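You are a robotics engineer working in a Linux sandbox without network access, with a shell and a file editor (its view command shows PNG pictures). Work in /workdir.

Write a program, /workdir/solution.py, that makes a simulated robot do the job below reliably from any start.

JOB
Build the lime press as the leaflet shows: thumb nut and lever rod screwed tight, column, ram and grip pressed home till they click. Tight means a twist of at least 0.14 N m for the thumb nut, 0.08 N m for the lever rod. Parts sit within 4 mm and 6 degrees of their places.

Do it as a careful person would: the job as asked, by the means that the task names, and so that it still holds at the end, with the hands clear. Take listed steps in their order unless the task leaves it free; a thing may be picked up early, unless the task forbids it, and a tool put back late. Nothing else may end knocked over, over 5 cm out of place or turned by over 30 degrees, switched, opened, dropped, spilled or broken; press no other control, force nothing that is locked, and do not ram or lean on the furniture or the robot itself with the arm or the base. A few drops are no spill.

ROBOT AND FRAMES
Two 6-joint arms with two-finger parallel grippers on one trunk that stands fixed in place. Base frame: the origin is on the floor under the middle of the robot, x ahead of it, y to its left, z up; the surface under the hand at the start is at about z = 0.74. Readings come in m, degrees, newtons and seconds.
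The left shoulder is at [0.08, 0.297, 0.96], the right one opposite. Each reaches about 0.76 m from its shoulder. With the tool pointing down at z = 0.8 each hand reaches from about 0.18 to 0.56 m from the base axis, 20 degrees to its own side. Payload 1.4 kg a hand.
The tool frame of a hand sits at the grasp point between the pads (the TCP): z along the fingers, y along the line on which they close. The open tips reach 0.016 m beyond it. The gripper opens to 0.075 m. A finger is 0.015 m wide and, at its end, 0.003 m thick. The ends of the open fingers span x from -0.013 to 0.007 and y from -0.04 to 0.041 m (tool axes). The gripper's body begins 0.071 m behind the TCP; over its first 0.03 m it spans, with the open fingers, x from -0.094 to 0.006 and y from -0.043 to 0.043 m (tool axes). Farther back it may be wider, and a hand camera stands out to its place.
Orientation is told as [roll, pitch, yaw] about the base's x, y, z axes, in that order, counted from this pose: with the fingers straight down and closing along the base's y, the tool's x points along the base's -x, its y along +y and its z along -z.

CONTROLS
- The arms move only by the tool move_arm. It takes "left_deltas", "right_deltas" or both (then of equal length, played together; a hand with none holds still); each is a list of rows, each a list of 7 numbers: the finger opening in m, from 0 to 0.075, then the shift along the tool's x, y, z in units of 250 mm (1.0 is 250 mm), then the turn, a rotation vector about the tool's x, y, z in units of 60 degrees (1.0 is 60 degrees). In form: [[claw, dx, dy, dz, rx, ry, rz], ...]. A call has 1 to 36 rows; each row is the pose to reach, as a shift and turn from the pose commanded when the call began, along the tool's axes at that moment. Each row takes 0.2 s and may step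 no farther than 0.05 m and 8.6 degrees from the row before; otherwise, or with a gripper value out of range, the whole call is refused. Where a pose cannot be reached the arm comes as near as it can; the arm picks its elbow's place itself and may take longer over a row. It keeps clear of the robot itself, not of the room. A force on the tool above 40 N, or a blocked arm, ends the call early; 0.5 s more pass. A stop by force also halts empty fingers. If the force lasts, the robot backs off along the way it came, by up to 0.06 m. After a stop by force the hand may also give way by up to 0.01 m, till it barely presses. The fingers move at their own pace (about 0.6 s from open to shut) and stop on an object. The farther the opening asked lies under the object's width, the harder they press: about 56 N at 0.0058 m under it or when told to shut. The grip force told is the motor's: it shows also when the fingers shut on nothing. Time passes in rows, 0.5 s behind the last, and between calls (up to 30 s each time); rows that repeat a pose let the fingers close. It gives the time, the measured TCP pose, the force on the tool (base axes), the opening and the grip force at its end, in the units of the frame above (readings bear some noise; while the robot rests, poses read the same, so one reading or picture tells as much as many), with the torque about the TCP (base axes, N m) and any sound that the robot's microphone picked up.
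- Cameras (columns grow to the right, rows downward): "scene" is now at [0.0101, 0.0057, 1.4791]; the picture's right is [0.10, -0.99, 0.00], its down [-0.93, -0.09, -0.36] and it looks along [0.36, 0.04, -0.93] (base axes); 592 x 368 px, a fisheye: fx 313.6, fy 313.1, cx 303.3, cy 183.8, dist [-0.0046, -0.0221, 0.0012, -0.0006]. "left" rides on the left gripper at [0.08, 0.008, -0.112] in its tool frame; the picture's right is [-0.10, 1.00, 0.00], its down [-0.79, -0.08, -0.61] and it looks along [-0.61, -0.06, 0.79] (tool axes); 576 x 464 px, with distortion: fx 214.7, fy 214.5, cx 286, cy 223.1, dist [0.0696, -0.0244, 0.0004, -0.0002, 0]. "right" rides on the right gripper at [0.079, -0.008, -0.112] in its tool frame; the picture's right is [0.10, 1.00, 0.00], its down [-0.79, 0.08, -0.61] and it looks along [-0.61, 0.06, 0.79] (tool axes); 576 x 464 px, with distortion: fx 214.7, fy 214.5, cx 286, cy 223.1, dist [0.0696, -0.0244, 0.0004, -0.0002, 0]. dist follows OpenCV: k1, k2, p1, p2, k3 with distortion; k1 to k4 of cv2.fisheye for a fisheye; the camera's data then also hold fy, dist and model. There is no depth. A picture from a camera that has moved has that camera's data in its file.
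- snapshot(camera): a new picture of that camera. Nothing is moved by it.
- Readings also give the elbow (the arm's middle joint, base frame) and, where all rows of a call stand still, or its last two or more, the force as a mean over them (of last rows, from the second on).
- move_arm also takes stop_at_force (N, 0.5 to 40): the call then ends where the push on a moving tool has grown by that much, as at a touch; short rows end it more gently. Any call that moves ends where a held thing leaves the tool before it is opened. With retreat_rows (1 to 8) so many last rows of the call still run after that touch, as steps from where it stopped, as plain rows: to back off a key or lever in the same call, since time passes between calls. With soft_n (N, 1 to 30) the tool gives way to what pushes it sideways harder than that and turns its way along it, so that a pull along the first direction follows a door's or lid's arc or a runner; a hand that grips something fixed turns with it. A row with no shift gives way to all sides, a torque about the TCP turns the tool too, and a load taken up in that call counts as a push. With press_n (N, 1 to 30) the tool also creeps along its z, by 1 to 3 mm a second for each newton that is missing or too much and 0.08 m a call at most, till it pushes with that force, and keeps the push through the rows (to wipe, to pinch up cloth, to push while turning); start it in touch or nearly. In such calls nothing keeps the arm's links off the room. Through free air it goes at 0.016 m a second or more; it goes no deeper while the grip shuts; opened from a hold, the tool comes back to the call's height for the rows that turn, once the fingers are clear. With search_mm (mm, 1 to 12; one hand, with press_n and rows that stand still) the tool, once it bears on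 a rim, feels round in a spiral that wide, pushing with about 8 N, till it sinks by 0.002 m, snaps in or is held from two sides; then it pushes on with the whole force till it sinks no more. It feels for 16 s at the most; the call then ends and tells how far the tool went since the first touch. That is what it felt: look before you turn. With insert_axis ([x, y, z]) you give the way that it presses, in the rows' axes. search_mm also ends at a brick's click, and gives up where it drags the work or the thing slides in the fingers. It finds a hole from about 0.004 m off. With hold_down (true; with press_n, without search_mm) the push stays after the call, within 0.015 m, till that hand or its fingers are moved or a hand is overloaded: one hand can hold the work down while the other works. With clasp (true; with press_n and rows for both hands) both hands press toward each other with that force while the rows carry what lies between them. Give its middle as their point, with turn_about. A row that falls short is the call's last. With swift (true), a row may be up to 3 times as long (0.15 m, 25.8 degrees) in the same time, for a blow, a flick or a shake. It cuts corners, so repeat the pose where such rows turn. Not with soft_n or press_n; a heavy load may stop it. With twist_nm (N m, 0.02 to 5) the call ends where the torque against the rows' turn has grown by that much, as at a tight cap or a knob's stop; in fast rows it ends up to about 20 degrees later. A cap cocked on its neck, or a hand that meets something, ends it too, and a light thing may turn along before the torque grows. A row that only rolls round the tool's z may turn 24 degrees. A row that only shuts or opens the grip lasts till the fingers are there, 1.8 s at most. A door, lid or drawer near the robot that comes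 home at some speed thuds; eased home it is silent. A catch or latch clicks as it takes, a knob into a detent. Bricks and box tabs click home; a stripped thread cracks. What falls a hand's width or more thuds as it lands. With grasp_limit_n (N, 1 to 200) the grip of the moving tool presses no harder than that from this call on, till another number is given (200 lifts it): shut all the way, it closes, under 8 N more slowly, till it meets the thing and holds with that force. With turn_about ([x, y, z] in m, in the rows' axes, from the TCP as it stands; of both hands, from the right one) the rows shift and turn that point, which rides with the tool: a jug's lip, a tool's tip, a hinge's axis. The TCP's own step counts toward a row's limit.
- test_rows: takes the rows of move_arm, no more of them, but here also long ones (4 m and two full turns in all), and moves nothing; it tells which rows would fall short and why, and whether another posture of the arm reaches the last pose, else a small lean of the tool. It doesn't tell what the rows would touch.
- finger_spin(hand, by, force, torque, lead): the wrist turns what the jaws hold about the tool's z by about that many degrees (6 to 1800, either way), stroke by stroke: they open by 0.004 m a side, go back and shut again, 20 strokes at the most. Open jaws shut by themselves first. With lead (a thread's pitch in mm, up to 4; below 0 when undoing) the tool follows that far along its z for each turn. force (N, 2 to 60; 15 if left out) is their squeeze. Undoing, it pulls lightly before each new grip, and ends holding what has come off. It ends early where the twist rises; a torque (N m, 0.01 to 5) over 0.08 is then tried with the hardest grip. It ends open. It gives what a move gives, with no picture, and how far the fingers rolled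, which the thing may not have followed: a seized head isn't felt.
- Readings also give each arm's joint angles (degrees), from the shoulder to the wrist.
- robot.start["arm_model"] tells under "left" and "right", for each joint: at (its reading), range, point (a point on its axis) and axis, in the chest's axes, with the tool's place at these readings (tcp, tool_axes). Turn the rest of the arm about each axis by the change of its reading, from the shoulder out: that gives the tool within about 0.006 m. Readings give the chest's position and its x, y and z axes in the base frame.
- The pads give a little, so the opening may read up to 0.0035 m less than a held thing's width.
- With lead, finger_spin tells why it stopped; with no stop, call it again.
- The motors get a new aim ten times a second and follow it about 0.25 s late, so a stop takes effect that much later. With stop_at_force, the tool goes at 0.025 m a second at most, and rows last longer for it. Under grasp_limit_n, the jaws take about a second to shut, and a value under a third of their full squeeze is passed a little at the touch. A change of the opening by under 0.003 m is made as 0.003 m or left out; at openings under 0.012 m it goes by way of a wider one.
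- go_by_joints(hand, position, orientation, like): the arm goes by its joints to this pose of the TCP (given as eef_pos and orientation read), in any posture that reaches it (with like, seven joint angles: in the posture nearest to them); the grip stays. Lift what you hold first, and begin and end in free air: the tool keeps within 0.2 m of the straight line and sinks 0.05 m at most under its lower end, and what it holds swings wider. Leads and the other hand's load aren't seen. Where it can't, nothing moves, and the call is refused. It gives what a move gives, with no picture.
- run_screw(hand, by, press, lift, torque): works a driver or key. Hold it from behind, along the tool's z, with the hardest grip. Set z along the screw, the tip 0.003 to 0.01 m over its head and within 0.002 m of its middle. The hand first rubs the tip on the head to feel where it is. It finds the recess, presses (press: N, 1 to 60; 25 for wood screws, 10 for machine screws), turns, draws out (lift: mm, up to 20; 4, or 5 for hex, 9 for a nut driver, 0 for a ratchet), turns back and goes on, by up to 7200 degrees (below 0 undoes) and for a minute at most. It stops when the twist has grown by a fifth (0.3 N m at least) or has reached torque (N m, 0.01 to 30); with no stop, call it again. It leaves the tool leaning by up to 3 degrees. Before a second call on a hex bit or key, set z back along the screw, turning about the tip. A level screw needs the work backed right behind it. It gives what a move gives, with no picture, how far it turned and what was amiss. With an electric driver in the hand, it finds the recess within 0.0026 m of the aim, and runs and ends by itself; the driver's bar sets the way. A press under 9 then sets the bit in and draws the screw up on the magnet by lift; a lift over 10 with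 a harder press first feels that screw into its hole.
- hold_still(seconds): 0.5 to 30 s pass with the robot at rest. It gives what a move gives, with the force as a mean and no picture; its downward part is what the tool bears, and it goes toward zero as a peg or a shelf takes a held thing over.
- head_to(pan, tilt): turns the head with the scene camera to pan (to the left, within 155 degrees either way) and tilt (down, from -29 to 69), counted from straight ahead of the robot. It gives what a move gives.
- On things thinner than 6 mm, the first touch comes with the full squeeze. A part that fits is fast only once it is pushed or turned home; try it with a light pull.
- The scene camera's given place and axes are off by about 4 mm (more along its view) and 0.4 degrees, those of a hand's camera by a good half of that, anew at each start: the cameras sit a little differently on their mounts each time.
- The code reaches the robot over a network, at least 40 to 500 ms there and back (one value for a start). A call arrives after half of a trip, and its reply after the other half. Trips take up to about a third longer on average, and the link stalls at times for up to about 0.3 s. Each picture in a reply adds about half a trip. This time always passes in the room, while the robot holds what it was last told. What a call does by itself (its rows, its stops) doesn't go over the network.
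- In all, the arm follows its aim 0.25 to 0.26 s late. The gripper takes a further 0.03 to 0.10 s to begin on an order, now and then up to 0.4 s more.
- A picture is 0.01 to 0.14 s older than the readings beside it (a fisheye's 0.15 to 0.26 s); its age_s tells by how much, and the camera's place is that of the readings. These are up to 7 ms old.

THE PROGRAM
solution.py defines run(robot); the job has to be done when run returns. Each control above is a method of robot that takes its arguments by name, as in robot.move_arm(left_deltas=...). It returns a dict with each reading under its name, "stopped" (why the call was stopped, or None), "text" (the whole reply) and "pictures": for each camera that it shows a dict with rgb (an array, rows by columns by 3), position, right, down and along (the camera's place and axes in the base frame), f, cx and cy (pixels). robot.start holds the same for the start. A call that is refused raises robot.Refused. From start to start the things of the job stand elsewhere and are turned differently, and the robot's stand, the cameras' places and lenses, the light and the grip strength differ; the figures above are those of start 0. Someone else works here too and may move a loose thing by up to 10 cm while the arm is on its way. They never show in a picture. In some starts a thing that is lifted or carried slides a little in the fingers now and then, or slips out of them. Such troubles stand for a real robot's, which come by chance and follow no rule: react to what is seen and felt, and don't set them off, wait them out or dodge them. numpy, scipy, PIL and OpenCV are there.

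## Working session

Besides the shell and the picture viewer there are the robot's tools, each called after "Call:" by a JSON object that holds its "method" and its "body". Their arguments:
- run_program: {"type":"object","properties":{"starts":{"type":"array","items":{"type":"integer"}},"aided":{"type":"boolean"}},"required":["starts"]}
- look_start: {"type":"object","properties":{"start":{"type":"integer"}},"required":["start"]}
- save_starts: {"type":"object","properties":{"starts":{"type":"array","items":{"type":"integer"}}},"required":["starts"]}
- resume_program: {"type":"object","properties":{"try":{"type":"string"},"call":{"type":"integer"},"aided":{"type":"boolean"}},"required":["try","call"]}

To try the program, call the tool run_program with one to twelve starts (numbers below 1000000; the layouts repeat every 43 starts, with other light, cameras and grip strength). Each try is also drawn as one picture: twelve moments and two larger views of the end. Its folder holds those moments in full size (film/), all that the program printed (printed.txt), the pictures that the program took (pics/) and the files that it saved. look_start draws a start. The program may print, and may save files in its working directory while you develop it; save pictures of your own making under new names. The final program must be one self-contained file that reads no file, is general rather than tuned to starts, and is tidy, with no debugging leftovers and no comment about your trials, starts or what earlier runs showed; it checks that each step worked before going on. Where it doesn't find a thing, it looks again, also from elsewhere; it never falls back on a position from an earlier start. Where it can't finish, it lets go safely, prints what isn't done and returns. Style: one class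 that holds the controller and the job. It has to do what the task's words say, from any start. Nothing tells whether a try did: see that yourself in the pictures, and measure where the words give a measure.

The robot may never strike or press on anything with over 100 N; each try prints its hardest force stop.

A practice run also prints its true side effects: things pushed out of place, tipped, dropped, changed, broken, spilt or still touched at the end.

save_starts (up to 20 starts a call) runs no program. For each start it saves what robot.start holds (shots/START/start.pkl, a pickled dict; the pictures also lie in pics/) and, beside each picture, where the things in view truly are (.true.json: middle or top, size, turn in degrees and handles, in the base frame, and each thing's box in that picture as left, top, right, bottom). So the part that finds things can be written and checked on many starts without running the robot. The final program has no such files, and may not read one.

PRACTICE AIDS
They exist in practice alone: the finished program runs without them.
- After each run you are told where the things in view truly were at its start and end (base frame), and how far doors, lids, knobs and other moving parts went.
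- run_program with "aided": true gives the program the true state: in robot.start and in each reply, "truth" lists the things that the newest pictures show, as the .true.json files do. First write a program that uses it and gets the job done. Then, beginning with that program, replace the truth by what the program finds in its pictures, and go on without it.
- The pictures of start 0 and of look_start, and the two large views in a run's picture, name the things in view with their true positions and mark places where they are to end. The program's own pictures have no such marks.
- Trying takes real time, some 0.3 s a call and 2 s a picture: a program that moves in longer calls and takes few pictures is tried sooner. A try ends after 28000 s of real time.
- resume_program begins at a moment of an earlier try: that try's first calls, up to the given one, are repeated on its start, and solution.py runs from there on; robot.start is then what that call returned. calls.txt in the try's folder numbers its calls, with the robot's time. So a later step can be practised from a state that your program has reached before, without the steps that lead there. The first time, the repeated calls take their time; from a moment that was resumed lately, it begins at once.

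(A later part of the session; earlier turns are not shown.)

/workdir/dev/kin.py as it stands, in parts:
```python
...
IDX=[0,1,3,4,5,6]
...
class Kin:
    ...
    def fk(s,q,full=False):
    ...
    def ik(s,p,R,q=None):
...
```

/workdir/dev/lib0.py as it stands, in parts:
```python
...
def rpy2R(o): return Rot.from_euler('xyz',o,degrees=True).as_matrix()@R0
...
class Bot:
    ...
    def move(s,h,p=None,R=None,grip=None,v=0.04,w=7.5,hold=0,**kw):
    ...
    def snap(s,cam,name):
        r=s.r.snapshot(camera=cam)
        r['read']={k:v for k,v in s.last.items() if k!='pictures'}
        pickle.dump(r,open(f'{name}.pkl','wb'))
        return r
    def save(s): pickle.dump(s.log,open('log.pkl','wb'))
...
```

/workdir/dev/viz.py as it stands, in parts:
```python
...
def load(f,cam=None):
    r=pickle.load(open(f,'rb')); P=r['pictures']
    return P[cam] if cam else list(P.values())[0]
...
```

View /workdir/start0/pics/000_scene.png

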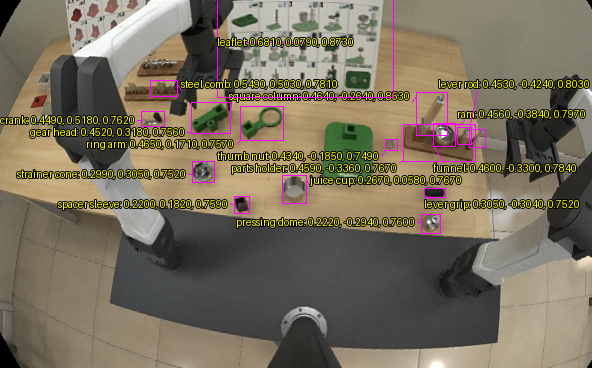

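```bash
cd /workdir; cat > dev/e7.py <<'E'
import io,contextlib
def run(robot):
    b=Bot(robot); h='left'; out=io.StringIO()
    with contextlib.redirect_stdout(out):
        b.move('right',[0.25,-0.45,1.0],rpy2R([0,0,-30]))
        for P,pit,az in(([0.36,0.06],0,-30),([0.52,0.06],-40,-25)):
            R=rpy2R([0,pit,az])
            b.move(h,[*P,0.93],R,grip=0.0,hold=2)
            b.move(h,[*P,0.79],R,hold=2)
            for z in np.r_[np.arange(0.77,0.66,-0.01),np.arange(0.68,0.79,0.02)]:
                r=b.move(h,[*P,z],R,v=0.005,hold=3)
                if r['stopped'] or abs(r[h+'_contact_force'][2])>32: break
            b.move(h,[*P,0.93],R,hold=1)
        b.snap('scene','s0')
        R=rpy2R([0,-20,-40])
        b.move(h,[0.37,0.04,0.93],R,hold=1)
        b.move(h,[0.37,0.04,0.775],R,hold=2)
        b.move(h,[0.37,0.04,0.760],R,hold=2)
        for y in np.arange(0.01,-0.06,-0.01):
            r=b.move(h,[0.37,y,0.760],R,v=0.005,hold=3)
            if r['stopped'] or abs(r[h+'_contact_force'][1])>25: break
        b.move(h,[0.37,0.04,0.80],R,hold=1)
        b.move(h,[0.33,0.25,0.95],R,hold=1)
        r=b.snap('scene','s1')
    open('out.txt','w').write(out.getvalue()); b.save()
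E
cat dev/lib0.py dev/kin.py dev/e7.py > solution.py
python3 - <<'E'
import json,glob
for s in range(20):
    T=json.load(open(f'/workdir/shots/{s}/pics/000_scene.true.json'))
    T=T if isinstance(T,list) else T.get('things',T)
    if s==0: print(T[0])
    d={t['name']:t for t in T}
    print(s,' '.join(f"{n.split()[-1][:4]}({d[n]['centre'][0]*100:.0f},{d[n]['centre'][1]*100:.0f}"+(f",{(d[n]['yaw']+270)%360-180:.0f})" if n in('ring arm','gear head','lever grip') else ')') for n in['press base','square column','juice cup','ring arm','strainer cone','pressing dome','spacer sleeve','gear head','thumb nut','lever grip'] if n in d))
E
```

```text
{'name': 'juice cup', 'centre': [0.267, 0.058, 0.767], 'size': [0.054, 0.054, 0.054], 'yaw': -174.0, 'tilt': 0, 'foot_top_z': [0.74, 0.794], 'box': [282, 175, 306, 203]}
0 colu(46,-26) cup(27,6) arm(46,17,137) cone(30,30) dome(22,-29) slee(22,18) head(45,32,-48) nut(43,-18) grip(30,-30,2)
1 base(40,13) colu(43,-8) cup(23,20) arm(49,33,106) cone(27,35) dome(30,-15) slee(28,43) head(37,41,71) nut(53,-4) grip(22,-4,123)
2 base(44,-7) colu(51,-25) cup(30,-6) arm(30,16,-77) cone(30,4) dome(39,-30) slee(35,30) head(47,15,-74) nut(30,-14) grip(28,-42,-47)
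3 base(40,13) colu(47,0) cup(23,9) arm(31,49,-70) cone(26,32) dome(32,-7) slee(21,23) head(49,36,125) nut(44,-22) grip(25,-17,-175)
4 base(40,8) colu(46,-6) cup(52,21) arm(52,34,-153) cone(28,28) dome(26,-3) slee(30,20) head(38,34,90) nut(37,-24) grip(36,-9,83)
5 base(44,-2) colu(40,-17) cup(36,20) arm(50,17,-171) cone(26,25) dome(55,-32) slee(26,-7) head(39,36,-85) nut(29,15) grip(55,-17,123)
6 base(40,13) colu(48,-1) cup(21,12) arm(52,34,-92) cone(24,28) dome(26,-5) slee(34,24) head(38,42,91) nut(52,6) grip(39,-2,-133)
7 base(50,8) colu(55,-10) cup(34,8) arm(51,29,91) cone(60,32) dome(72,-23) slee(32,44) head(36,31,-23) nut(43,21) grip(36,-14,-107)
8 base(50,8) colu(59,-7) cup(32,9) arm(67,32,63) cone(48,42) dome(43,-23) slee(64,10) head(44,26,102) nut(34,19) grip(32,-13,109)
9 base(50,13) colu(58,-2) cup(34,31) arm(66,40,-86) cone(31,18) dome(37,0) slee(39,-7) head(48,36,59) nut(29,-5) grip(53,-12,-141)
10 base(40,-2) colu(48,-16) cup(24,12) arm(42,12,6) cone(28,26) dome(38,-19) slee(28,19) head(42,31,-131) nut(25,-7) grip(25,-33,67)
11 base(40,3) colu(46,-16) cup(45,17) arm(49,27,168) cone(30,28) dome(61,-28) slee(38,-13) head(38,37,-169) nut(23,-9) grip(52,-8,-91)
12 base(40,13) colu(46,-8) cup(23,14) arm(61,37,170) cone(26,35) dome(35,-21) slee(47,30) head(34,48,-88) nut(54,14) grip(36,-4,-11)
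13 base(40,-2) colu(46,-21) cup(45,16) arm(47,30,98) cone(22,20) dome(61,-35) slee(30,16) head(22,6,12) nut(30,-18) grip(60,-23,-15)
14 base(50,13) colu(55,-2) cup(38,1) arm(51,43,-7) cone(30,28) dome(38,-20) slee(29,21) head(44,31,-89) nut(62,24) grip(41,-12,101)
15 base(50,-2) colu(55,-16) cup(35,-18) arm(34,21,32) cone(34,34) dome(67,-26) slee(33,10) head(47,29,95) nut(34,-8) grip(41,-40,103)
16 base(40,-2) colu(41,-17) cup(22,-12) arm(48,15,-22) cone(23,31) dome(59,-27) slee(37,22) head(27,10,-163) nut(22,3) grip(31,-20,169)
17 base(44,-2) colu(50,-19) cup(26,2) arm(30,20,135) cone(27,-15) dome(26,-32) slee(58,-1) head(46,18,-107) nut(35,-18) grip(39,-31,138)
18 base(40,8) colu(51,-12) cup(35,26) arm(22,26,113) cone(44,24) dome(28,-26) slee(38,-12) head(28,43,159) nut(22,-17) grip(31,-9,156)
19 base(50,-7) colu(56,-28) cup(62,8) arm(41,26,60) cone(46,13) dome(36,-20) slee(52,4) head(33,9,-5) nut(40,-38) grip(30,-10,-170)
```

Call:
{"method": "run_program", "body": {"starts": [0], "aided": true}}

```text
start 0: the program ran to its end; ended at 80 s after 40 calls; force stops 1, the hardest at 40 N; side effects: none; picture: runs/008_start0/film.png
truly, at the start (base frame, m): juice cup middle [0.267, 0.058, 0.767], turned -174.0 degrees; ring arm middle [0.465, 0.171, 0.757], turned 47.0 degrees; funnel middle [0.46, -0.33, 0.784], turned -94.0 degrees; strainer cone middle [0.299, 0.305, 0.752], turned 76.0 degrees; pressing dome middle [0.222, -0.294, 0.76], turned 103.0 degrees; spacer sleeve middle [0.22, 0.182, 0.759], turned 22.0 degrees; gear head middle [0.452, 0.318, 0.756], turned -138.0 degrees; square column middle [0.464, -0.264, 0.853], turned -94.0 degrees; thumb nut middle [0.434, -0.185, 0.749], turned -33.0 degrees; ram middle [0.456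, -0.384, 0.797], turned -94.0 degrees; lever rod middle [0.453, -0.424, 0.803], turned -94.0 degrees; lever grip middle [0.305, -0.304, 0.752], turned -88.0 degrees; parts holder middle [0.459, -0.336, 0.767], turned -94.0 degrees; crank middle [0.449, 0.518, 0.762], turned -82.0 degrees; leaflet middle [0.681, 0.079, 0.873], turned -86.0 degrees; steel comb middle [0.549, 0.503, 0.781], turned -90.0 degrees
truly, at the end (base frame, m): juice cup middle [0.267, 0.058, 0.767], turned -174.0 degrees; ring arm middle [0.465, 0.171, 0.757], turned 47.0 degrees; funnel middle [0.46, -0.33, 0.784], turned -94.0 degrees; strainer cone middle [0.299, 0.305, 0.752], turned 76.0 degrees; pressing dome middle [0.222, -0.294, 0.76], turned 103.0 degrees; spacer sleeve middle [0.22, 0.182, 0.759], turned 22.0 degrees; gear head middle [0.452, 0.318, 0.756], turned -138.0 degrees; square column middle [0.464, -0.264, 0.853], turned -94.0 degrees; thumb nut middle [0.434, -0.185, 0.749], turned -33.0 degrees; ram middle [0.456, -0.384, 0.797], turned -94.0 degrees; lever rod middle [0.453, -0.424, 0.803], turned -94.0 degrees; lever grip middle [0.305, -0.304, 0.752], turned -88.0 degrees; parts holder middle [0.459, -0.336, 0.767], turned -94.0 degrees; crank middle [0.449, 0.518, 0.762], turned -82.0 degrees; steel comb middle [0.549, 0.503, 0.781], turned -90.0 degrees; press base middle [0.395, -0.07, 0.764], turned -90.0 degrees
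```

```bash
cd /workdir; cat > dev/k4.py <<'E'
import sys; sys.path.insert(0,'dev')
from kin import *; from lib0 import *
S=pickle.load(open('shots/0/start.pkl','rb')); k=Kin(S['arm_model']['left'])
L=[l for l in pickle.load(open('runs/008_start0/log.pkl','rb')) if l['h']=='left']
for l in L:
    r=l['r']; q=np.radians(np.array(r['left_joint angles'])[IDX]); qc,e=k.ik(*l['cmd'],q)
    J=k.fk(q,True)[2]; W=np.r_[r['left_contact_force'],r['left_moment']]
    print((l['cmd'][0]*1e3).round(0).astype(int),(np.array(r['left_eef_pos'])*1e3).round(0).astype(int),'e',np.degrees(qc-q).round(1),'F',W[:3].round(0),'tau',(-J.T@W).round(1),r['stopped'] or '')
E
python3 dev/k4.py; python3 -c "
import pickle
L=pickle.load(open('runs/008_start0/log.pkl','rb'))
for l in L:
    if l['r']['stopped']: print(l['r']['text'])
"
```

```text
[360  60 930] [359  62 933] e [ 0.1  1.2 -1.   0.5 -0.1 -0.2] F [-5.  4. -2.] tau [ 0.  -0.7 -1.9 -1.4  0.  -0. ] 
[360  60 790] [363  58 798] e [-0.   0.9  0.7 -0.7 -0.1 -0.3] F [0. 0. 2.] tau [ 0.2  0.5  0.2 -0.1 -0.  -0. ] 
[360  60 770] [362  58 777] e [-0.   0.8  0.4 -0.4 -0.1 -0.3] F [1. 0. 2.] tau [ 0.4  0.7  0.4 -0.  -0.2  0. ] 
[360  60 760] [362  58 767] e [-0.   1.1  0.1 -0.3 -0.1 -0.3] F [0. 0. 1.] tau [ 0.1  0.5  0.2 -0.1 -0.   0. ] 
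[360  60 750] [363  58 757] e [ 0.1  0.9  0.3 -0.5 -0.1 -0.2] F [0. 0. 3.] tau [ 0.1  1.   0.4 -0.2 -0.  -0. ] 
[360  60 740] [363  58 757] e [-0.   2.2  0.5 -1.9 -0.1 -0.2] F [-1.  2.  6.] tau [ 0.3  1.8  0.4 -0.6 -0.  -0. ] 
[360  60 730] [363  58 756] e [-0.   3.5  0.6 -3.4 -0.1 -0.2] F [-3.  2. 10.] tau [-0.1  3.1  0.6 -1.2  0.1 -0. ] 
[360  60 720] [363  58 756] e [-0.   4.7  0.8 -4.9 -0.1 -0.2] F [-4.  3. 17.] tau [-0.2  5.2  1.  -1.9  0.1  0. ] 
[360  60 710] [363  58 755] e [-0.   5.8  1.2 -6.7 -0.1 -0.2] F [-5.  3. 20.] tau [-0.2  6.2  1.2 -2.1  0.1  0. ] 
[360  60 700] [363  58 755] e [-0.   6.6  2.1 -9.  -0.1 -0.2] F [-3.  3. 25.] tau [ 0.2  8.5  2.8 -2.1 -0.   0. ] 
[360  60 690] [363  57 755] e [ -0.    7.7   2.4 -10.8  -0.1  -0.2] F [-3.  3. 29.] tau [ 0.1  9.8  3.1 -2.5  0.1 -0. ] 
[360  60 680] [362  59 751] e [ -0.    8.4   2.7 -12.6  -0.1  -0.2] F [-4.  3. 32.] tau [ 0.  10.6  3.3 -2.8  0.1 -0. ] 
[360  60 670] [361  59 750] e [ -0.    9.7   2.7 -14.2  -0.1  -0.2] F [-5.  3. 36.] tau [-0.2 11.9  3.6 -3.2  0.2  0. ] 
[360  60 930] [359  63 922] e [ 0.2 -0.6 -1.   0.4  0.   0.2] F [-0.  1. -2.] tau [ 0.1 -0.6 -0.5 -0.  -0.1  0. ] 
[520  60 930] [519  58 924] e [-0.2 -1.   0.6 -0.7  0.1 -0.3] F [ 3. -2.  1.] tau [ 0.   0.7  1.3  0.9 -0.  -0. ] 
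[520  60 790] [522  56 801] e [-0.2  1.1  0.5 -0.6  0.  -0.2] F [ 1. -0.  1.] tau [0.  0.7 0.7 0.3 0.  0. ] 
[520  60 770] [522  57 779] e [-0.2  1.   0.1 -0.3  0.  -0.2] F [ 0. -0.  2.] tau [ 0.   0.7  0.5  0.2 -0.  -0. ] 
[520  60 760] [522  57 768] e [-0.2  1.  -0.  -0.1  0.  -0.2] F [0. 0. 2.] tau [ 0.1  0.8  0.6  0.2 -0.1 -0. ] 
[520  60 750] [521  57 757] e [-0.2  0.9  0.1 -0.2  0.  -0.2] F [-1. -1.  2.] tau [-0.6  0.7  0.4  0.1  0.2 -0. ] 
[520  60 740] [521  57 752] e [-0.2  1.7  0.  -1.1  0.  -0.2] F [-2.  1.  4.] tau [-0.2  1.6  0.3 -0.   0.  -0. ] 
[520  60 730] [521  57 752] e [-0.2  3.2 -0.1 -2.4  0.  -0.2] F [-7.  3. 10.] tau [-0.1  3.7  0.4 -0.3  0.  -0. ] 
[520  60 720] [521  57 751] e [-0.2  4.7 -0.3 -3.8  0.  -0.2] F [-12.   6.  16.] tau [-0.1  5.5 -0.  -0.7 -0.  -0. ] 
[520  60 710] [521  57 750] e [-0.2  6.2 -0.6 -5.   0.  -0.2] F [-18.   9.  24.] tau [-0.2  7.5 -0.7 -1.4 -0.1  0. ] 
[520  60 700] [521  57 752] e [-0.2  8.2 -0.8 -6.8 -0.1 -0.2] F [ 0. -0.  1.] tau [ 0.   0.8  0.6  0.3 -0.1  0. ] stopped in row 4 (left hand): the force on the tool passed its limit at 40 N (the readings are from after the stop); the commanded pose is now the measured one
[520  60 930] [519  60 967] e [-0.   0.7  7.6 -8.8  0.  -0. ] F [-0.  0. -1.] tau [ 0.2 -0.5 -0.5 -0.2 -0.1  0. ] 
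[370  40 930] [374  37 975] e [-0.1  0.1  9.9 -9.3 -0.4 -0.2] F [ 3. -1.  0.] tau [ 0.4  0.1  0.8  0.8 -0.2  0. ] 
[370  40 775] [372  38 829] e [-0.1  7.1  2.9 -8.8 -0.4 -0.2] F [ 1. -1.  2.] tau [ 0.   0.8  0.8  0.3 -0.   0. ] 
[370  40 760] [373  37 815] e [-0.2  7.2  3.  -9.1 -0.4 -0.2] F [0. 0. 1.] tau [ 0.2  0.3  0.2 -0.  -0.1  0. ] 
[370  10 760] [371   9 812] e [ 0.1  7.   1.7 -7.5  0.4  0.3] F [-3.  4.  0.] tau [ 0.3 -0.6 -1.7 -1.1 -0.1  0.1] 
[370   0 760] [371  -2 812] e [ 0.1  6.8  1.9 -7.4  0.4  0.4] F [-3.  4.  1.] tau [ 0.2 -0.1 -1.3 -0.9 -0.1  0.1] 
[370 -10 760] [371 -12 811] e [ 0.1  6.5  1.9 -7.2  0.5  0.3] F [-3.  3.  0.] tau [-0.  -0.6 -1.6 -1.   0.   0.1] 
[370 -20 760] [372 -22 812] e [ 0.2  6.5  2.  -7.2  0.5  0.5] F [-3.  4.  1.] tau [ 0.1 -0.2 -1.4 -1.1 -0.   0.1] 
[370 -30 760] [371 -31 812] e [ 0.1  6.5  1.8 -7.   0.4  0.3] F [-2.  4.  1.] tau [ 0.5 -0.2 -1.2 -0.9 -0.2  0.1] 
[370 -40 760] [371 -41 813] e [ 0.1  6.6  1.8 -7.   0.5  0.4] F [-3.  3.  0.] tau [-0.1 -0.6 -1.5 -1.   0.   0. ] 
[370 -50 760] [371 -51 813] e [ 0.2  6.4  1.8 -6.9  0.5  0.4] F [-3.  3. -0.] tau [-0.1 -0.6 -1.3 -0.9  0.1  0.1] 
[370  40 800] [370  38 845] e [-0.3  4.7  4.3 -9.  -0.4 -0.3] F [ 4. -4. -2.] tau [-0.3  0.1  1.6  1.3  0.1 -0.1] 
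[330 250 950] [330 248 991] e [-0.4  0.3  9.  -9.4 -0.1 -0.3] F [ 1. -2.  0.] tau [-0.4  0.   0.4  0.4  0.3 -0.1] 
time_s: 52.9
left_eef_pos: [0.521, 0.0568, 0.7523]
left_orientation: [-0.1, -40.5, -25.0]
left_contact_force: [0.5, -0.2, 1.4]
left_moment: [0.09, -0.01, 0.02]
left_gripper_width: 0.0001
left_gripper_force: 0.6
left_joint angles: [28.2, 47.8, 0.0, 99.4, -7.7, 92.0, 2.5]
left_elbow: [0.2502, 0.1981, 1.137]
right_eef_pos: [0.2498, -0.4497, 0.9962]
right_orientation: [-0.4, 0.8, -29.2]
right_contact_force: [0.3, -0.2, -0.8]
right_moment: [0.0, -0.03, -0.01]
right_gripper_width: 0.075
right_gripper_force: 0.1
right_joint angles: [-36.5, 3.5, 0.0, 97.5, 79.7, 90.5, -7.3]
right_elbow: [0.0888, -0.322, 1.223]
left joints allow a turn about the tool's z of: [120.0, -110.0]
chest position: [0.0001, -0.0, 0.9601]
chest axes: [[1.0, -0.0001, 0.0], [0.0001, 1.0, 0.0], [0.0, 0.0, 1.0]]
head pan, tilt: [5.8, 68.8]
stops so far: 1, the hardest at 40 N
stopped in row 4 (left hand): the force on the tool passed its limit at 40 N (the readings are from after the stop); the commanded pose is now the measured one
```

```bash
cd /workdir
python3 - <<'E'
import sys; sys.path.insert(0,'dev')
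from kin import *; from lib0 import *
for s in (0,7):
  S=pickle.load(open(f'shots/{s}/start.pkl','rb'))
  for h in('left','right'):
    k=Kin(S['arm_model'][h]); p,R,J,P=k.fk(np.zeros(6),True)
    print(h,np.degrees(k.rng).T.round(0).tolist()); print(np.hstack([P,J[3:].T]).round(4)); print(p.round(4),R.round(3).tolist())
    if s: break
print({k:(v if k not in('pictures','arm_model','text') else '...') for k,v in S.items()})
print(S['pictures']['left'].keys())
E
```

```text
left [[-148.0, -88.0, 2.0, -88.0, 2.0, -118.0], [173.0, 118.0, 175.0, 88.0, 178.0, 118.0]]
[[ 0.06    0.3     0.9192  0.      0.     -1.    ]
 [ 0.08    0.3     0.9601  0.0001  1.      0.    ]
 [ 0.08    0.3     1.2241  0.0001  1.     -0.    ]
 [ 0.02    0.3     1.4691  0.0001  1.     -0.    ]
 [-0.0195  0.3     1.5431 -1.      0.0001 -0.    ]
 [ 0.02    0.2647  1.5432  0.0001  1.      0.0001]]
[0.064  0.1337 1.5432] [[1.0, -0.0, -0.0], [-0.0, -0.0, -1.0], [0.0, 1.0, -0.0]]
right [[-148.0, -88.0, 2.0, -88.0, 2.0, -118.0], [173.0, 118.0, 175.0, 88.0, 178.0, 118.0]]
[[ 0.06   -0.3     0.9192  0.      0.      1.    ]
 [ 0.08   -0.3     0.9601  0.      1.      0.    ]
 [ 0.08   -0.2999  1.2241  0.      1.      0.    ]
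 [ 0.02   -0.3     1.4691  0.      1.      0.    ]
 [-0.0195 -0.3     1.5432  1.     -0.     -0.    ]
 [ 0.0201 -0.2647  1.5432  0.      1.      0.    ]]
[ 0.064  -0.1337  1.5432] [[1.0, 0.0, 0.0], [-0.0, 0.0, 1.0], [0.0, -1.0, 0.0]]
left [[-148.0, -88.0, 2.0, -88.0, 2.0, -118.0], [173.0, 118.0, 175.0, 88.0, 178.0, 118.0]]
[[ 0.06    0.3     0.9192  0.      0.     -1.    ]
 [ 0.08    0.2999  0.9601  0.0001  1.      0.    ]
 [ 0.08    0.3     1.2241  0.0001  1.     -0.    ]
 [ 0.02    0.3     1.469   0.0001  1.      0.    ]
 [-0.0196  0.3     1.5431 -1.      0.0001  0.0001]
 [ 0.02    0.2648  1.543   0.0001  1.     -0.    ]]
[0.064  0.1337 1.5431] [[1.0, 0.0, -0.0], [-0.0, 0.0, -1.0], [-0.0, 1.0, 0.0]]
{'stopped': None, 'text': '...', 'time_s': 0.0, 'left_eef_pos': [0.3249, 0.2235, 0.9964], 'left_orientation': [-0.5, -0.2, 0.1], 'left_contact_force': [-0.1, 0.0, -0.5], 'left_moment': [0.0, -0.01, -0.01], 'left_gripper_width': 0.0749, 'left_gripper_force': 0.1, 'left_joint angles': [13.7, 9.8, 0.0, 90.2, 79.7, 89.5, 13.7], 'left_elbow': [0.123, 0.2851, 1.22], 'right_eef_pos': [0.2943, -0.4075, 0.9595], 'right_orientation': [-0.4, 0.5, -0.3], 'right_contact_force': [-0.3, 1.2, 0.7], 'right_moment': [-0.05, 0.01, 0.01], 'right_gripper_width': 0.0749, 'right_gripper_force': 0.1, 'right_joint angles': [-20.9, 6.2, 0.0, 102.8, 71.4, 90.6, -20.6], 'right_elbow': [0.1051, -0.3169, 1.2221], 'chest position': [0.0, 0.0002, 0.9599], 'chest axes': [[1.0, 0.0, 0.0], [0.0, 1.0, 0.0], [0.0, 0.0, 1.0]], 'head pan, tilt': [13.0, 39.8], 'pictures': '...', 'arm_model': '...'}
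dict_keys(['position', 'right', 'down', 'along', 'f', 'cx', 'cy', 'fy', 'dist', 'model', 'age_s', 'rgb'])
```

```bash
cd /workdir; mkdir -p src; cat > src/a_geo.py <<'E'
"""Builds the lime press with two soft arms, guided by the head and hand cameras.

Poses are 4 x 4 matrices in metres; shapes are written in millimetres. A part's
origin is the middle of its underside, and its x points from the cup to the column.
"""
import itertools
from types import SimpleNamespace as Record

import cv2
import numpy as np
from scipy.ndimage import gaussian_filter1d, maximum_filter1d
from scipy.spatial.transform import Rotation

MM = 0.001
DEG = np.pi / 180
TABLE = 0.74
UP = np.array([0.0, 0.0, 1.0])
HANDS = ("left", "right")


# ------------------------------------------------------------------ poses

def rotation(v):
    """Matrix of a rotation vector."""
    return cv2.Rodrigues(np.array(v, float))[0]


def pose(xyz=(0, 0, 0), rot=None):
    T = np.eye(4)
    T[:3, 3] = xyz
    if rot is not None:
        T[:3, :3] = rot
    return T


def upright(x, y, z, yaw=0.0):
    return pose((x, y, z), rotation((0, 0, yaw)))


def twist(v):
    return pose(v[:3], rotation(v[3:]))


def untwist(T):
    return np.r_[T[:3, 3], Rotation.from_matrix(T[:3, :3]).as_rotvec()]


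def inv(T):
    return pose(-T[:3, :3].T @ T[:3, 3], T[:3, :3].T)


def apply(T, points):
    return np.asarray(points) @ T[:3, :3].T + T[:3, 3]


def shifted(T, step):
    return pose(T[:3, 3] + step, T[:3, :3])


def adjoint(T):
    """Carries a twist from the frame of T into the frame that T is given in."""
    R = T[:3, :3]
    return np.block([[R, np.cross(T[:3, 3], R.T).T], [np.zeros((3, 3)), R]])


def yaw_of(T):
    return np.arctan2(T[1, 0] - T[0, 1], T[0, 0] + T[1, 1])


def tilt_of(T):
    return np.arccos(np.clip(T[2, 2], -1, 1))


def wrap(angle, period=2 * np.pi):
    return (angle + period / 2) % period - period / 2


def norm(v):
    return np.linalg.norm(v, axis=-1)


def spread(mm, deg):
    """Covariance of a twist from its standard deviations."""
    return np.diag(np.r_[np.ones(3) * mm * MM, np.ones(3) * deg * DEG] ** 2)


def tool_pose(point, azimuth, pitch):
    """The tool at a point, leaning by pitch from straight down toward azimuth."""
    return pose(point, rotation((0, 0, azimuth)) @ rotation((0, np.pi - pitch, 0)))


# ------------------------------------------------------------------ the arm

AXES = (2, 1, 1, 1, 0, 2)
LINKS = np.array([(20, 0, 0), (0, 0, 264), (-60, 0, 245), (0, 0, 74), (0, 0, 0), (44, 0, 166.3)]) * MM
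LOW = np.array([-145, -88, 2, -88, -88, -118]) * DEG
HIGH = np.array([145, 118, 175, 88, 88, 118]) * DEG
STIFFNESS = np.array([80.0, 80, 80, 10, 10, 10])
MASSES = np.array([0.0, 1.2, 1.0, 0.5, 0.4, 0.6])


def chain(q):
    """Frames of the six joints and of the tool, seen from the shoulder; q may hold many postures."""
    q = np.asarray(q)
    frames = np.zeros(q.shape[:-1] + (7, 4, 4))
    T = np.eye(4)
    for j, axis in enumerate(AXES):
        a, b = (axis + 1) % 3, (axis + 2) % 3
        turn = np.zeros(q.shape[:-1] + (4, 4)) + np.eye(4)
        turn[..., a, a] = turn[..., b, b] = np.cos(q[..., j])
        turn[..., b, a] = np.sin(q[..., j])
        turn[..., a, b] = -turn[..., b, a]
        frames[..., j, :, :] = T = T @ turn
        T = T @ pose(LINKS[j])
    frames[..., 6, :, :] = T
    return frames


def joint_axes(frames):
    return np.stack([frames[..., j, :3, axis] for j, axis in enumerate(AXES)], -2)


def jacobian(q):
    frames = chain(q)
    axes = joint_axes(frames)
    return np.vstack([np.cross(axes, frames[6, :3, 3] - frames[:6, :3, 3]).T, axes.T])


def weight_torque(q):
    """What the arm's own weight does to each joint."""
    frames = chain(q)
    points = frames[..., :3, 3]
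    middles = (points[..., :6, :] + points[..., 1:, :]) / 2
    beyond = np.triu(np.ones((6, 6))) * MASSES
    lever = beyond @ middles - beyond.sum(1)[:, None] * points[..., :6, :]
    return (np.cross(lever, -9.81 * UP) * joint_axes(frames)).sum(-1)


def posture(T):
    """Joint angles (elbow up) for tool poses seen from the shoulder; NaN where out of reach."""
    R = T[..., :3, :3]
    wrist = T[..., :3, 3] - R @ LINKS[5]
    swing = np.arctan2(wrist[..., 1], wrist[..., 0])
    c, s = np.cos(swing)[..., None], np.sin(swing)[..., None]
    out, across = c * R[..., 0, :] + s * R[..., 1, :], c * R[..., 1, :] - s * R[..., 0, :]
    lean = np.pi + np.arctan2(-out[..., 2], -R[..., 2, 2])
    x = norm(wrist[..., :2]) - LINKS[0, 0] - LINKS[3, 2] * np.sin(lean)
    z = wrist[..., 2] - LINKS[3, 2] * np.cos(lean)
    upper, fore = norm(LINKS[1]), norm(LINKS[2])
    cosine = (x * x + z * z - upper ** 2 - fore ** 2) / (2 * upper * fore)
    bend = np.arccos(np.where(np.abs(cosine) <= 1, cosine, np.nan))
    shoulder = np.arctan2(x, z) - np.arctan2(fore * np.sin(bend), upper + fore * np.cos(bend))
    elbow = bend - np.arctan2(LINKS[2, 0], LINKS[2, 2])
    return np.stack([swing, shoulder, elbow, lean - shoulder - elbow,
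                     -np.arcsin(np.clip(across[..., 2], -1, 1)), np.arctan2(across[..., 0], across[..., 1])], -1)


def leeway(q):
    """Angle left to the nearest joint end, a stretched elbow or a wrist over the shoulder."""
    room = np.minimum(q - LOW, HIGH - q).min(-1)
    wrist = norm(chain(np.nan_to_num(q))[..., 5, :2, 3])
    return np.nan_to_num(np.minimum(np.minimum(room, q[..., 2] - 24 * DEG), (wrist - 0.07) * 5), nan=-1)
E
cat > dev/k5.py <<'E'
import sys; sys.path.insert(0,'src')
from a_geo import *
import pickle
from scipy.optimize import least_squares
np.set_printoptions(precision=3,suppress=True,linewidth=200)
D=pickle.load(open('tmp/camfits.pkl','rb'))
def rp(r,h): return pose(r[h+'_eef_pos'],Rotation.from_euler('xyz',r[h+'_orientation'],degrees=True).as_matrix()@np.diag([-1.,1,-1]))
for (st,h),L in D.items():
    S=pose((0.06,0.3 if h=='left' else -0.3,0.9601))
    X=inv(rp(L[0]['read'],h))@L[0]['Cr']
    Q=posture(np.array([inv(S)@l['Cr']@inv(X) for l in L])); G=weight_torque(Q)
    if st==0: print(np.degrees(Q[0]),L[0]['read'][h+'_joint angles'],'G',G.min(0),G.max(0))
    C=np.array([l['C'] for l in L]); B=np.array([{0:.395,1:.395,19:.495}[st],{0:-.07,1:.13,19:-.07}[st],0.77,1])
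    Pc=np.linalg.inv(C)@B
    for mode in (0,1,2):
        def res(x):
            dq=x[:6]+x[12:18]*G+(x[24:30]*np.tanh(G/np.array([1,.3,.3,.05,.05,.02])) if mode>=1 else 0)
            T=twist(x[18:24])@S@chain(Q+dq)[:,6]@X@twist(x[6:12])
            if mode==2: T=S@twist(x[30:36])@inv(S)@T; 
            e=((T@Pc[:,:,None])[:,:3,0]-B[:3])*1e3/0.7; r=Rotation.from_matrix(T[:,:3,:3]@C[:,:3,:3].transpose(0,2,1)).as_rotvec()*57.3/0.3
            return np.r_[np.hstack([e,r]).ravel(),x[:6]/0.05,x[6:9]/0.002,x[9:12]/0.005,x[12:18]/[.002,.002,.002,.01,.01,.01],x[18:21]/0.003,x[21:24]/0.005,x[24:30]/0.005,x[30:33]/0.005,x[33:]/0.01]
        o=least_squares(res,np.zeros(36),loss='soft_l1',x_scale=0.01); x=o.x; r=o.fun[:6*len(L)].reshape(-1,6)*[.7,.7,.7,.3,.3,.3]
        print(st,h[0],mode,'%.0f'%o.cost,(1.48*np.median(np.abs(r),0)).round(2),'dq',np.degrees(x[:6]).round(1),'he',(x[6:9]*1e3).round(1),'c',np.degrees(x[13:18]).round(2),'w',(x[18:21]*1e3).round(0),np.degrees(x[21:24]).round(1),'bl',np.degrees(x[25:30]).round(2))
E
export OMP_NUM_THREADS=1 OPENBLAS_NUM_THREADS=1; python3 dev/k5.py
```

```text
[-58.96   25.797  71.928  67.526 -16.538 -49.71 ] [58.9, 25.9, 0.0, 71.8, 67.6, 106.5, 49.7] G [ 0.     4.047  4.589  0.106 -0.245 -0.072] [ 0.    12.108  5.499  1.007  0.277  0.087]
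0 l 0 56 [0.79 0.82 0.29 0.09 0.12 0.18] dq [-0.3 -0.   0.1 -1.7 -1.8 -0.9] he [ 0.1  0.9 -4.8] c [ 0.04  0.04  0.28 -0.22  0.25] w [ 4.  1. -2.] [ 0.1 -0.7 -0.1] bl [0. 0. 0. 0. 0.]
0 l 1 55 [0.78 0.7  0.28 0.11 0.11 0.18] dq [-0.3  0.   0.1 -1.7 -1.8 -0.9] he [ 0.1  0.9 -4.9] c [ 0.03  0.04  0.25 -0.01  0.06] w [ 4.  1. -2.] [ 0.1 -0.7 -0.1] bl [ 0.    0.   -0.02 -0.06  0.07]
0 l 2 53 [0.76 0.66 0.34 0.1  0.12 0.2 ] dq [-0.5  0.1  0.1 -1.7 -1.7 -1. ] he [ 0.2  1.1 -5. ] c [0.04 0.04 0.26 0.11 0.06] w [-1. -0. -0.] [ 0.  -0.3  0. ] bl [ 0.    0.   -0.02 -0.05  0.07]
[ 39.011   3.647 116.464  39.805   2.261   4.799] [39.0, 3.6, 0.0, 116.5, 39.8, 92.3, 4.8] G [ 0.     2.09   4.523 -0.267 -0.169 -0.071] [ 0.    10.741  5.543  0.91   0.265  0.069]
0 r 0 39 [0.57 0.8  0.34 0.19 0.09 0.19] dq [ 0.  -0.7  0.4 -1.4  0.1  2.4] he [-1.9  1.7 -2.4] c [0.07 0.09 0.43 0.1  0.08] w [ 4. -2.  0.] [-0.  -0.4  0.1] bl [0. 0. 0. 0. 0.]
0 r 1 36 [0.38 0.73 0.25 0.17 0.12 0.21] dq [ 0.  -0.6  0.5 -1.4  0.1  2.4] he [-1.8  1.5 -2.5] c [0.06 0.05 0.27 0.28 0.01] w [ 3. -2.  1.] [-0.  -0.4  0.1] bl [-0.01  0.01  0.08 -0.04  0.09]
0 r 2 34 [0.45 0.67 0.28 0.16 0.12 0.18] dq [ 0.2 -0.4  0.5 -1.5  0.1  2.4] he [-1.9  1.6 -2.4] c [0.06 0.06 0.29 0.53 0.01] w [-0. -0.  0.] [ 0.  -0.1 -0. ] bl [-0.    0.01  0.08 -0.02  0.11]
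1 l 0 72 [0.37 0.98 0.26 0.15 0.12 0.22] dq [ 0.8 -0.1  0.4 -1.9  1.9  1.8] he [ 1.3  4.  -5.8] c [0.05 0.03 0.23 0.26 0.11] w [ 4.  1. -1.] [ 0.  -0.5 -0.1] bl [0. 0. 0. 0. 0.]
1 l 1 70 [0.47 0.79 0.31 0.15 0.11 0.21] dq [ 0.8 -0.   0.4 -1.9  1.9  1.8] he [ 1.3  3.7 -5.6] c [ 0.04  0.02  0.15 -0.01  0.04] w [ 4.  1. -0.] [ 0.  -0.6 -0.1] bl [0.02 0.   0.06 0.05 0.07]
1 l 2 67 [0.44 0.73 0.29 0.16 0.11 0.23] dq [ 0.6  0.2  0.4 -1.9  1.9  1.8] he [ 1.4  3.9 -5.7] c [0.05 0.02 0.16 0.27 0.04] w [-0.  0. -0.] [-0.  -0.2  0. ] bl [0.01 0.   0.06 0.06 0.08]
1 r 0 51 [1.1  0.97 0.56 0.11 0.11 0.19] dq [-0.  -0.4  1.4 -4.4  1.1 -1.4] he [ 0.8 -0.2 -0.3] c [ 0.04 -0.    0.02 -0.21  0.17] w [2. 1. 1.] [-0.2 -1.   0.1] bl [0. 0. 0. 0. 0.]
1 r 1 50 [1.06 0.96 0.55 0.12 0.11 0.15] dq [-0.  -0.4  1.3 -4.4  1.1 -1.5] he [ 0.8 -0.2 -0.3] c [ 0.04  0.    0.02 -0.14  0.02] w [2. 1. 1.] [-0.2 -0.9  0.1] bl [-0.    0.01 -0.03 -0.02  0.12]
1 r 2 47 [0.88 0.92 0.55 0.1  0.08 0.16] dq [ 0.2  0.3  1.4 -4.4  1.1 -1.4] he [ 0.7  0.  -0.4] c [ 0.04  0.    0.05 -0.03  0.01] w [-1.  1.  0.] [-0.1 -0.6 -0. ] bl [ 0.    0.01 -0.03  0.06  0.14]
19 l 0 78 [0.66 1.09 0.37 0.14 0.07 0.17] dq [ 0.3 -0.   1.   2.2  0.6 -0.1] he [-1.8  1.3 -1.9] c [0.03 0.01 0.07 0.16 0.35] w [25.  4. -2.] [ 0.2 -0.8 -0.1] bl [0. 0. 0. 0. 0.]
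19 l 1 77 [0.6  0.96 0.41 0.12 0.09 0.18] dq [ 0.3  0.1  0.9  2.2  0.6 -0.1] he [-1.8  1.4 -2. ] c [0.03 0.01 0.04 0.44 0.07] w [24.  4. -2.] [ 0.2 -0.8 -0.1] bl [ 0.    0.01  0.02 -0.07  0.1 ]
19 l 2 67 [0.68 0.95 0.37 0.11 0.08 0.18] dq [ 0.2  0.1  0.9  2.2  0.7 -0.2] he [-1.7  1.6 -2.1] c [0.03 0.01 0.07 0.5  0.06] w [ 2.  0. -0.] [-0.   0.1 -0.1] bl [ 0.    0.01  0.02 -0.06  0.1 ]
19 r 0 51 [0.7  1.32 0.23 0.12 0.11 0.14] dq [ 0.  -0.1  0.4 -3.6 -0.2  3.9] he [-0.1  2.7  1.5] c [0.05 0.04 0.13 0.3  0.03] w [-0. -2. -1.] [ 0.  -0.8 -0. ] bl [0. 0. 0. 0. 0.]
19 r 1 50 [0.77 1.24 0.25 0.11 0.12 0.16] dq [ 0.  -0.2  0.4 -3.5 -0.1  3.9] he [-0.1  2.5  1.6] c [0.06 0.05 0.16 0.05 0.03] w [-0. -2. -1.] [ 0.  -0.8 -0. ] bl [-0.    0.   -0.1   0.07  0.  ]
19 r 2 49 [0.78 1.21 0.29 0.12 0.11 0.16] dq [ 0.1 -0.1  0.4 -3.5 -0.2  4. ] he [-0.1  2.6  1.5] c [0.06 0.05 0.17 0.07 0.03] w [-1. -0. -0.] [ 0.1 -0.5 -0.1] bl [-0.    0.   -0.09  0.07  0.  ]
```

```bash
cd /workdir; cat > dev/k6.py <<'E'
import sys; sys.path.insert(0,'src')
from a_geo import *
import pickle
from scipy.optimize import least_squares
np.set_printoptions(precision=3,suppress=True,linewidth=200)
D=pickle.load(open('tmp/camfits.pkl','rb'))
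def rp(r,h): return pose(r[h+'_eef_pos'],Rotation.from_euler('xyz',r[h+'_orientation'],degrees=True).as_matrix()@np.diag([-1.,1,-1]))
for (st,h),L in D.items():
    tr=set()
    for l in L:
        for t in pickle.load(open(l['f'],'rb'))['truth']:
            if t['name']=='press base': tr.add((*t['centre'],t['yaw']))
    print(st,h,len(L),tr)
    S=pose((0.06,0.3 if h=='left' else -0.3,0.9601))
    X=inv(rp(L[0]['read'],h))@L[0]['Cr']
    Q=posture(np.array([inv(S)@l['Cr']@inv(X) for l in L])); G=weight_torque(Q)
    C=np.array([l['C'] for l in L]); B=np.array([{0:.395,1:.395,19:.495}[st],{0:-.07,1:.13,19:-.07}[st],0.77,1])
    Pc=np.linalg.inv(C)@B
    for mode in (0,1):
        def res(x):
            dq=x[:6]+x[12:18]*G+x[24:30]*np.tanh(G/np.array([1,.3,.3,.05,.05,.02]))
            T=S@twist(x[18:24])@chain(Q+dq)[:,6]@X@twist(x[6:12])
            e=((T@Pc[:,:,None])[:,:3,0]-B[:3])*1e3/0.7; r=Rotation.from_matrix(T[:,:3,:3]@C[:,:3,:3].transpose(0,2,1)).as_rotvec()*57.3/0.2
            return np.r_[np.hstack([e,r]).ravel(),x[:6]/0.05,x[6:9]/0.002,x[9:12]/0.005,x[12:18]/[.002,.002,.002,.005,.005,.005],x[18:21]/(0.02 if mode else 0.001),x[21:24]/(0.02 if mode else 0.002),x[24:30]/0.002]
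        o=least_squares(res,np.zeros(30),x_scale=0.01); x=o.x; r=o.fun[:6*len(L)].reshape(-1,6)*[.7,.7,.7,.2,.2,.2]
        print(' ',mode,'%.0f'%o.cost,(1.48*np.median(np.abs(r),0)).round(2),'dq',np.degrees(x[:6]).round(1),'he',(x[6:9]*1e3).round(1),'c',np.degrees(x[13:18]).round(2),'w',(x[18:21]*1e3).round(0),np.degrees(x[21:24]).round(1))
E
export OMP_NUM_THREADS=1 OPENBLAS_NUM_THREADS=1; python3 dev/k6.py; cat dev/e4.py | head -40
```

```text
0 left 45 {(0.395, -0.07, 0.764, -90.0)}
  0 112 [0.93 0.78 0.27 0.11 0.09 0.18] dq [-0.7 -0.7  0.3 -1.7 -1.8 -1.1] he [-0.3  1.  -5.5] c [ 0.06  0.04  0.22 -0.13  0.05] w [-4. -0. -1.] [ 0.3 -0.5 -0. ]
  1 83 [0.78 0.73 0.39 0.1  0.12 0.2 ] dq [-0.4  0.1  0.1 -1.6 -1.7 -1. ] he [ 0.2  1.2 -5.2] c [0.04 0.04 0.25 0.08 0.05] w [-6. -0. -2.] [ 0.  -0.9 -0.1]
0 right 30 {(0.395, -0.07, 0.764, -90.0)}
  0 70 [0.37 0.72 0.37 0.18 0.13 0.19] dq [ 0.2 -1.   0.6 -1.4  0.1  2.4] he [-1.9  1.7 -2.8] c [0.08 0.06 0.32 0.05 0.02] w [-2. -1.  0.] [-0.1 -0.2  0. ]
  1 60 [0.5  0.83 0.35 0.17 0.12 0.18] dq [ 0.1 -0.2  0.4 -1.5  0.1  2.4] he [-2.1  1.7 -2.4] c [0.05 0.08 0.29 0.23 0.02] w [-3. -2.  1.] [ 0.1 -0.7  0. ]
1 left 45 {(0.395, 0.13, 0.764, -90.0)}
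  0 182 [0.47 0.91 0.44 0.15 0.15 0.23] dq [ 0.6 -0.4  0.4 -1.8  1.9  1.8] he [ 1.2  3.4 -6.7] c [ 0.07  0.06  0.1  -0.12  0.04] w [-4.  0.  0.] [ 0.  -0.2  0. ]
  1 168 [0.46 0.89 0.34 0.16 0.13 0.21] dq [ 0.6  0.2  0.3 -1.9  1.9  1.9] he [ 1.5  3.5 -6.2] c [0.05 0.05 0.08 0.13 0.04] w [-5. -0.  0.] [-0.1 -0.6  0.1]
1 right 30 {(0.395, 0.13, 0.764, -90.0)}
  0 158 [1.5  1.12 0.62 0.17 0.14 0.18] dq [ 0.7 -1.3  1.6 -4.2  1.3 -1. ] he [ 2.3  1.1 -1.4] c [ 0.07  0.01 -0.02 -0.23  0.03] w [-7.  3.  1.] [-0.3 -0.6  0. ]
  1 73 [1.09 0.87 0.56 0.09 0.08 0.17] dq [ 0.1  0.6  1.2 -4.5  1.1 -1.3] he [ 0.8  0.2 -0.7] c [0.04 0.01 0.02 0.02 0.02] w [-13.   4.   3.] [ 0.4 -1.5  0. ]
19 left 45 {(0.495, -0.07, 0.764, -90.0)}
  0 182 [0.89 0.95 0.63 0.12 0.09 0.16] dq [0.5 0.6 0.1 2.2 0.5 0.2] he [-1.5  1.2 -1.4] c [-0.    0.05  0.05 -0.02  0.06] w [8. 0. 1.] [ 0.2 -0.5  0. ]
  1 113 [0.78 1.   0.38 0.12 0.07 0.2 ] dq [ 0.   0.   0.9  2.3  0.7 -0.3] he [-1.7  2.  -2.7] c [0.04 0.02 0.04 0.24 0.07] w [13.  1. -2.] [ 0.1 -1.   0. ]
19 right 30 {(0.495, -0.07, 0.764, -90.0)}
  0 145 [1.25 1.09 0.46 0.11 0.2  0.13] dq [ 0.2 -1.6  1.1 -3.7 -0.1  4.1] he [ 0.9  2.8 -0.6] c [ 0.11  0.07  0.1  -0.07  0.04] w [-8. -2. -1.] [-0.2 -0.2  0. ]
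  1 83 [0.94 1.26 0.44 0.11 0.12 0.18] dq [ 0.1 -0.   0.3 -3.7 -0.2  4.1] he [0.1 2.6 1.4] c [0.05 0.07 0.2  0.09 0.03] w [-13.  -4.  -0.] [-0.1 -0.9  0. ]
BASE={0:(0.395,-0.07),1:(0.395,0.13),19:(0.49,-0.07)}
def run(robot):
    b=Bot(robot); rng=np.random.default_rng(1)
    T={t['name']:t['centre'] for t in robot.start['truth']}
    B=np.array(T.get('press base',[0.395,-0.07,0.764])); col=np.array(T['square column'])
    home={'left':([0.25,0.42,1.0],rpy2R([0,-20,20])),'right':([0.25,-0.42,1.02],rpy2R([0,-20,-20]))}
    for h in home: b.move(h,*home[h])
    for h in ('left','right'):
        k=Kin(robot.start['arm_model'][h]); sh=np.array([0.06,0.3 if h=='left' else -0.3])
        az0=np.degrees(np.arctan2(B[1]-sh[1],B[0]-sh[0])); n=0
        if h=='right': b.move(h,[0.25,-0.15,1.0],rpy2R([0,-20,20]))
        for it in range(3000):
            pit=rng.uniform(-55,10); az=az0+rng.uniform(-45,45); spin=rng.uniform(-80,80)*(rng.random()<0.4)
            R=rpy2R([0,pit,az])@Rot.from_euler('z',spin,degrees=True).as_matrix(); a=np.radians(rng.uniform(12,24))
            d=np.array([-np.sin(a),rng.uniform(-.2,.2),np.cos(a)]); p=B-R@(CAM[h]+rng.uniform(0.2,0.4)*d)
            ok=True; p0,Rc=b.cmd[h]; rv=Rot.from_matrix(Rc.T@R).as_rotvec(); q=np.radians(np.array(b.last[h+'_joint angles'])[IDX])
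            for t in np.linspace(0,1,8)[1:]:
                pt=p0+t*(p-p0); Rt=Rc@Rot.from_rotvec(rv*t).as_matrix()
                hp=pt+np.array([[0,0,0],CAM[h],[-0.05,0,-0.08],[-0.045,0,-0.17]])@Rt.T
                if hp[:,2].min()<0.845 or hp[:,0].max()>B[0]+0.15 or hp[:,0].min()<0.14 or ((np.hypot(*(hp[:,:2]-col[:2]).T)<0.11)&(hp[:,2]<1.02)).any(): ok=False; break
                q,e=k.ik(pt,Rt,q)
                if e>1e-4 or (q<k.rng[:,0]+0.1).any() or (q>k.rng[:,1]-0.1).any(): ok=False; break
            if not ok: continue
            b.move(h,p,R,hold=1)
            if 'reach' in b.last['text']: b.cmd[h]=b.meas(h)
            b.snap(h,f'{h}{n}'); n+=1
            if n>=(45 if h=='left' else 30): break
        b.move(h,[0.25,0.15 if h=='left' else -0.15,1.02],rpy2R([0,-20,0]))
        b.move(h,*home[h])
    b.save()
```

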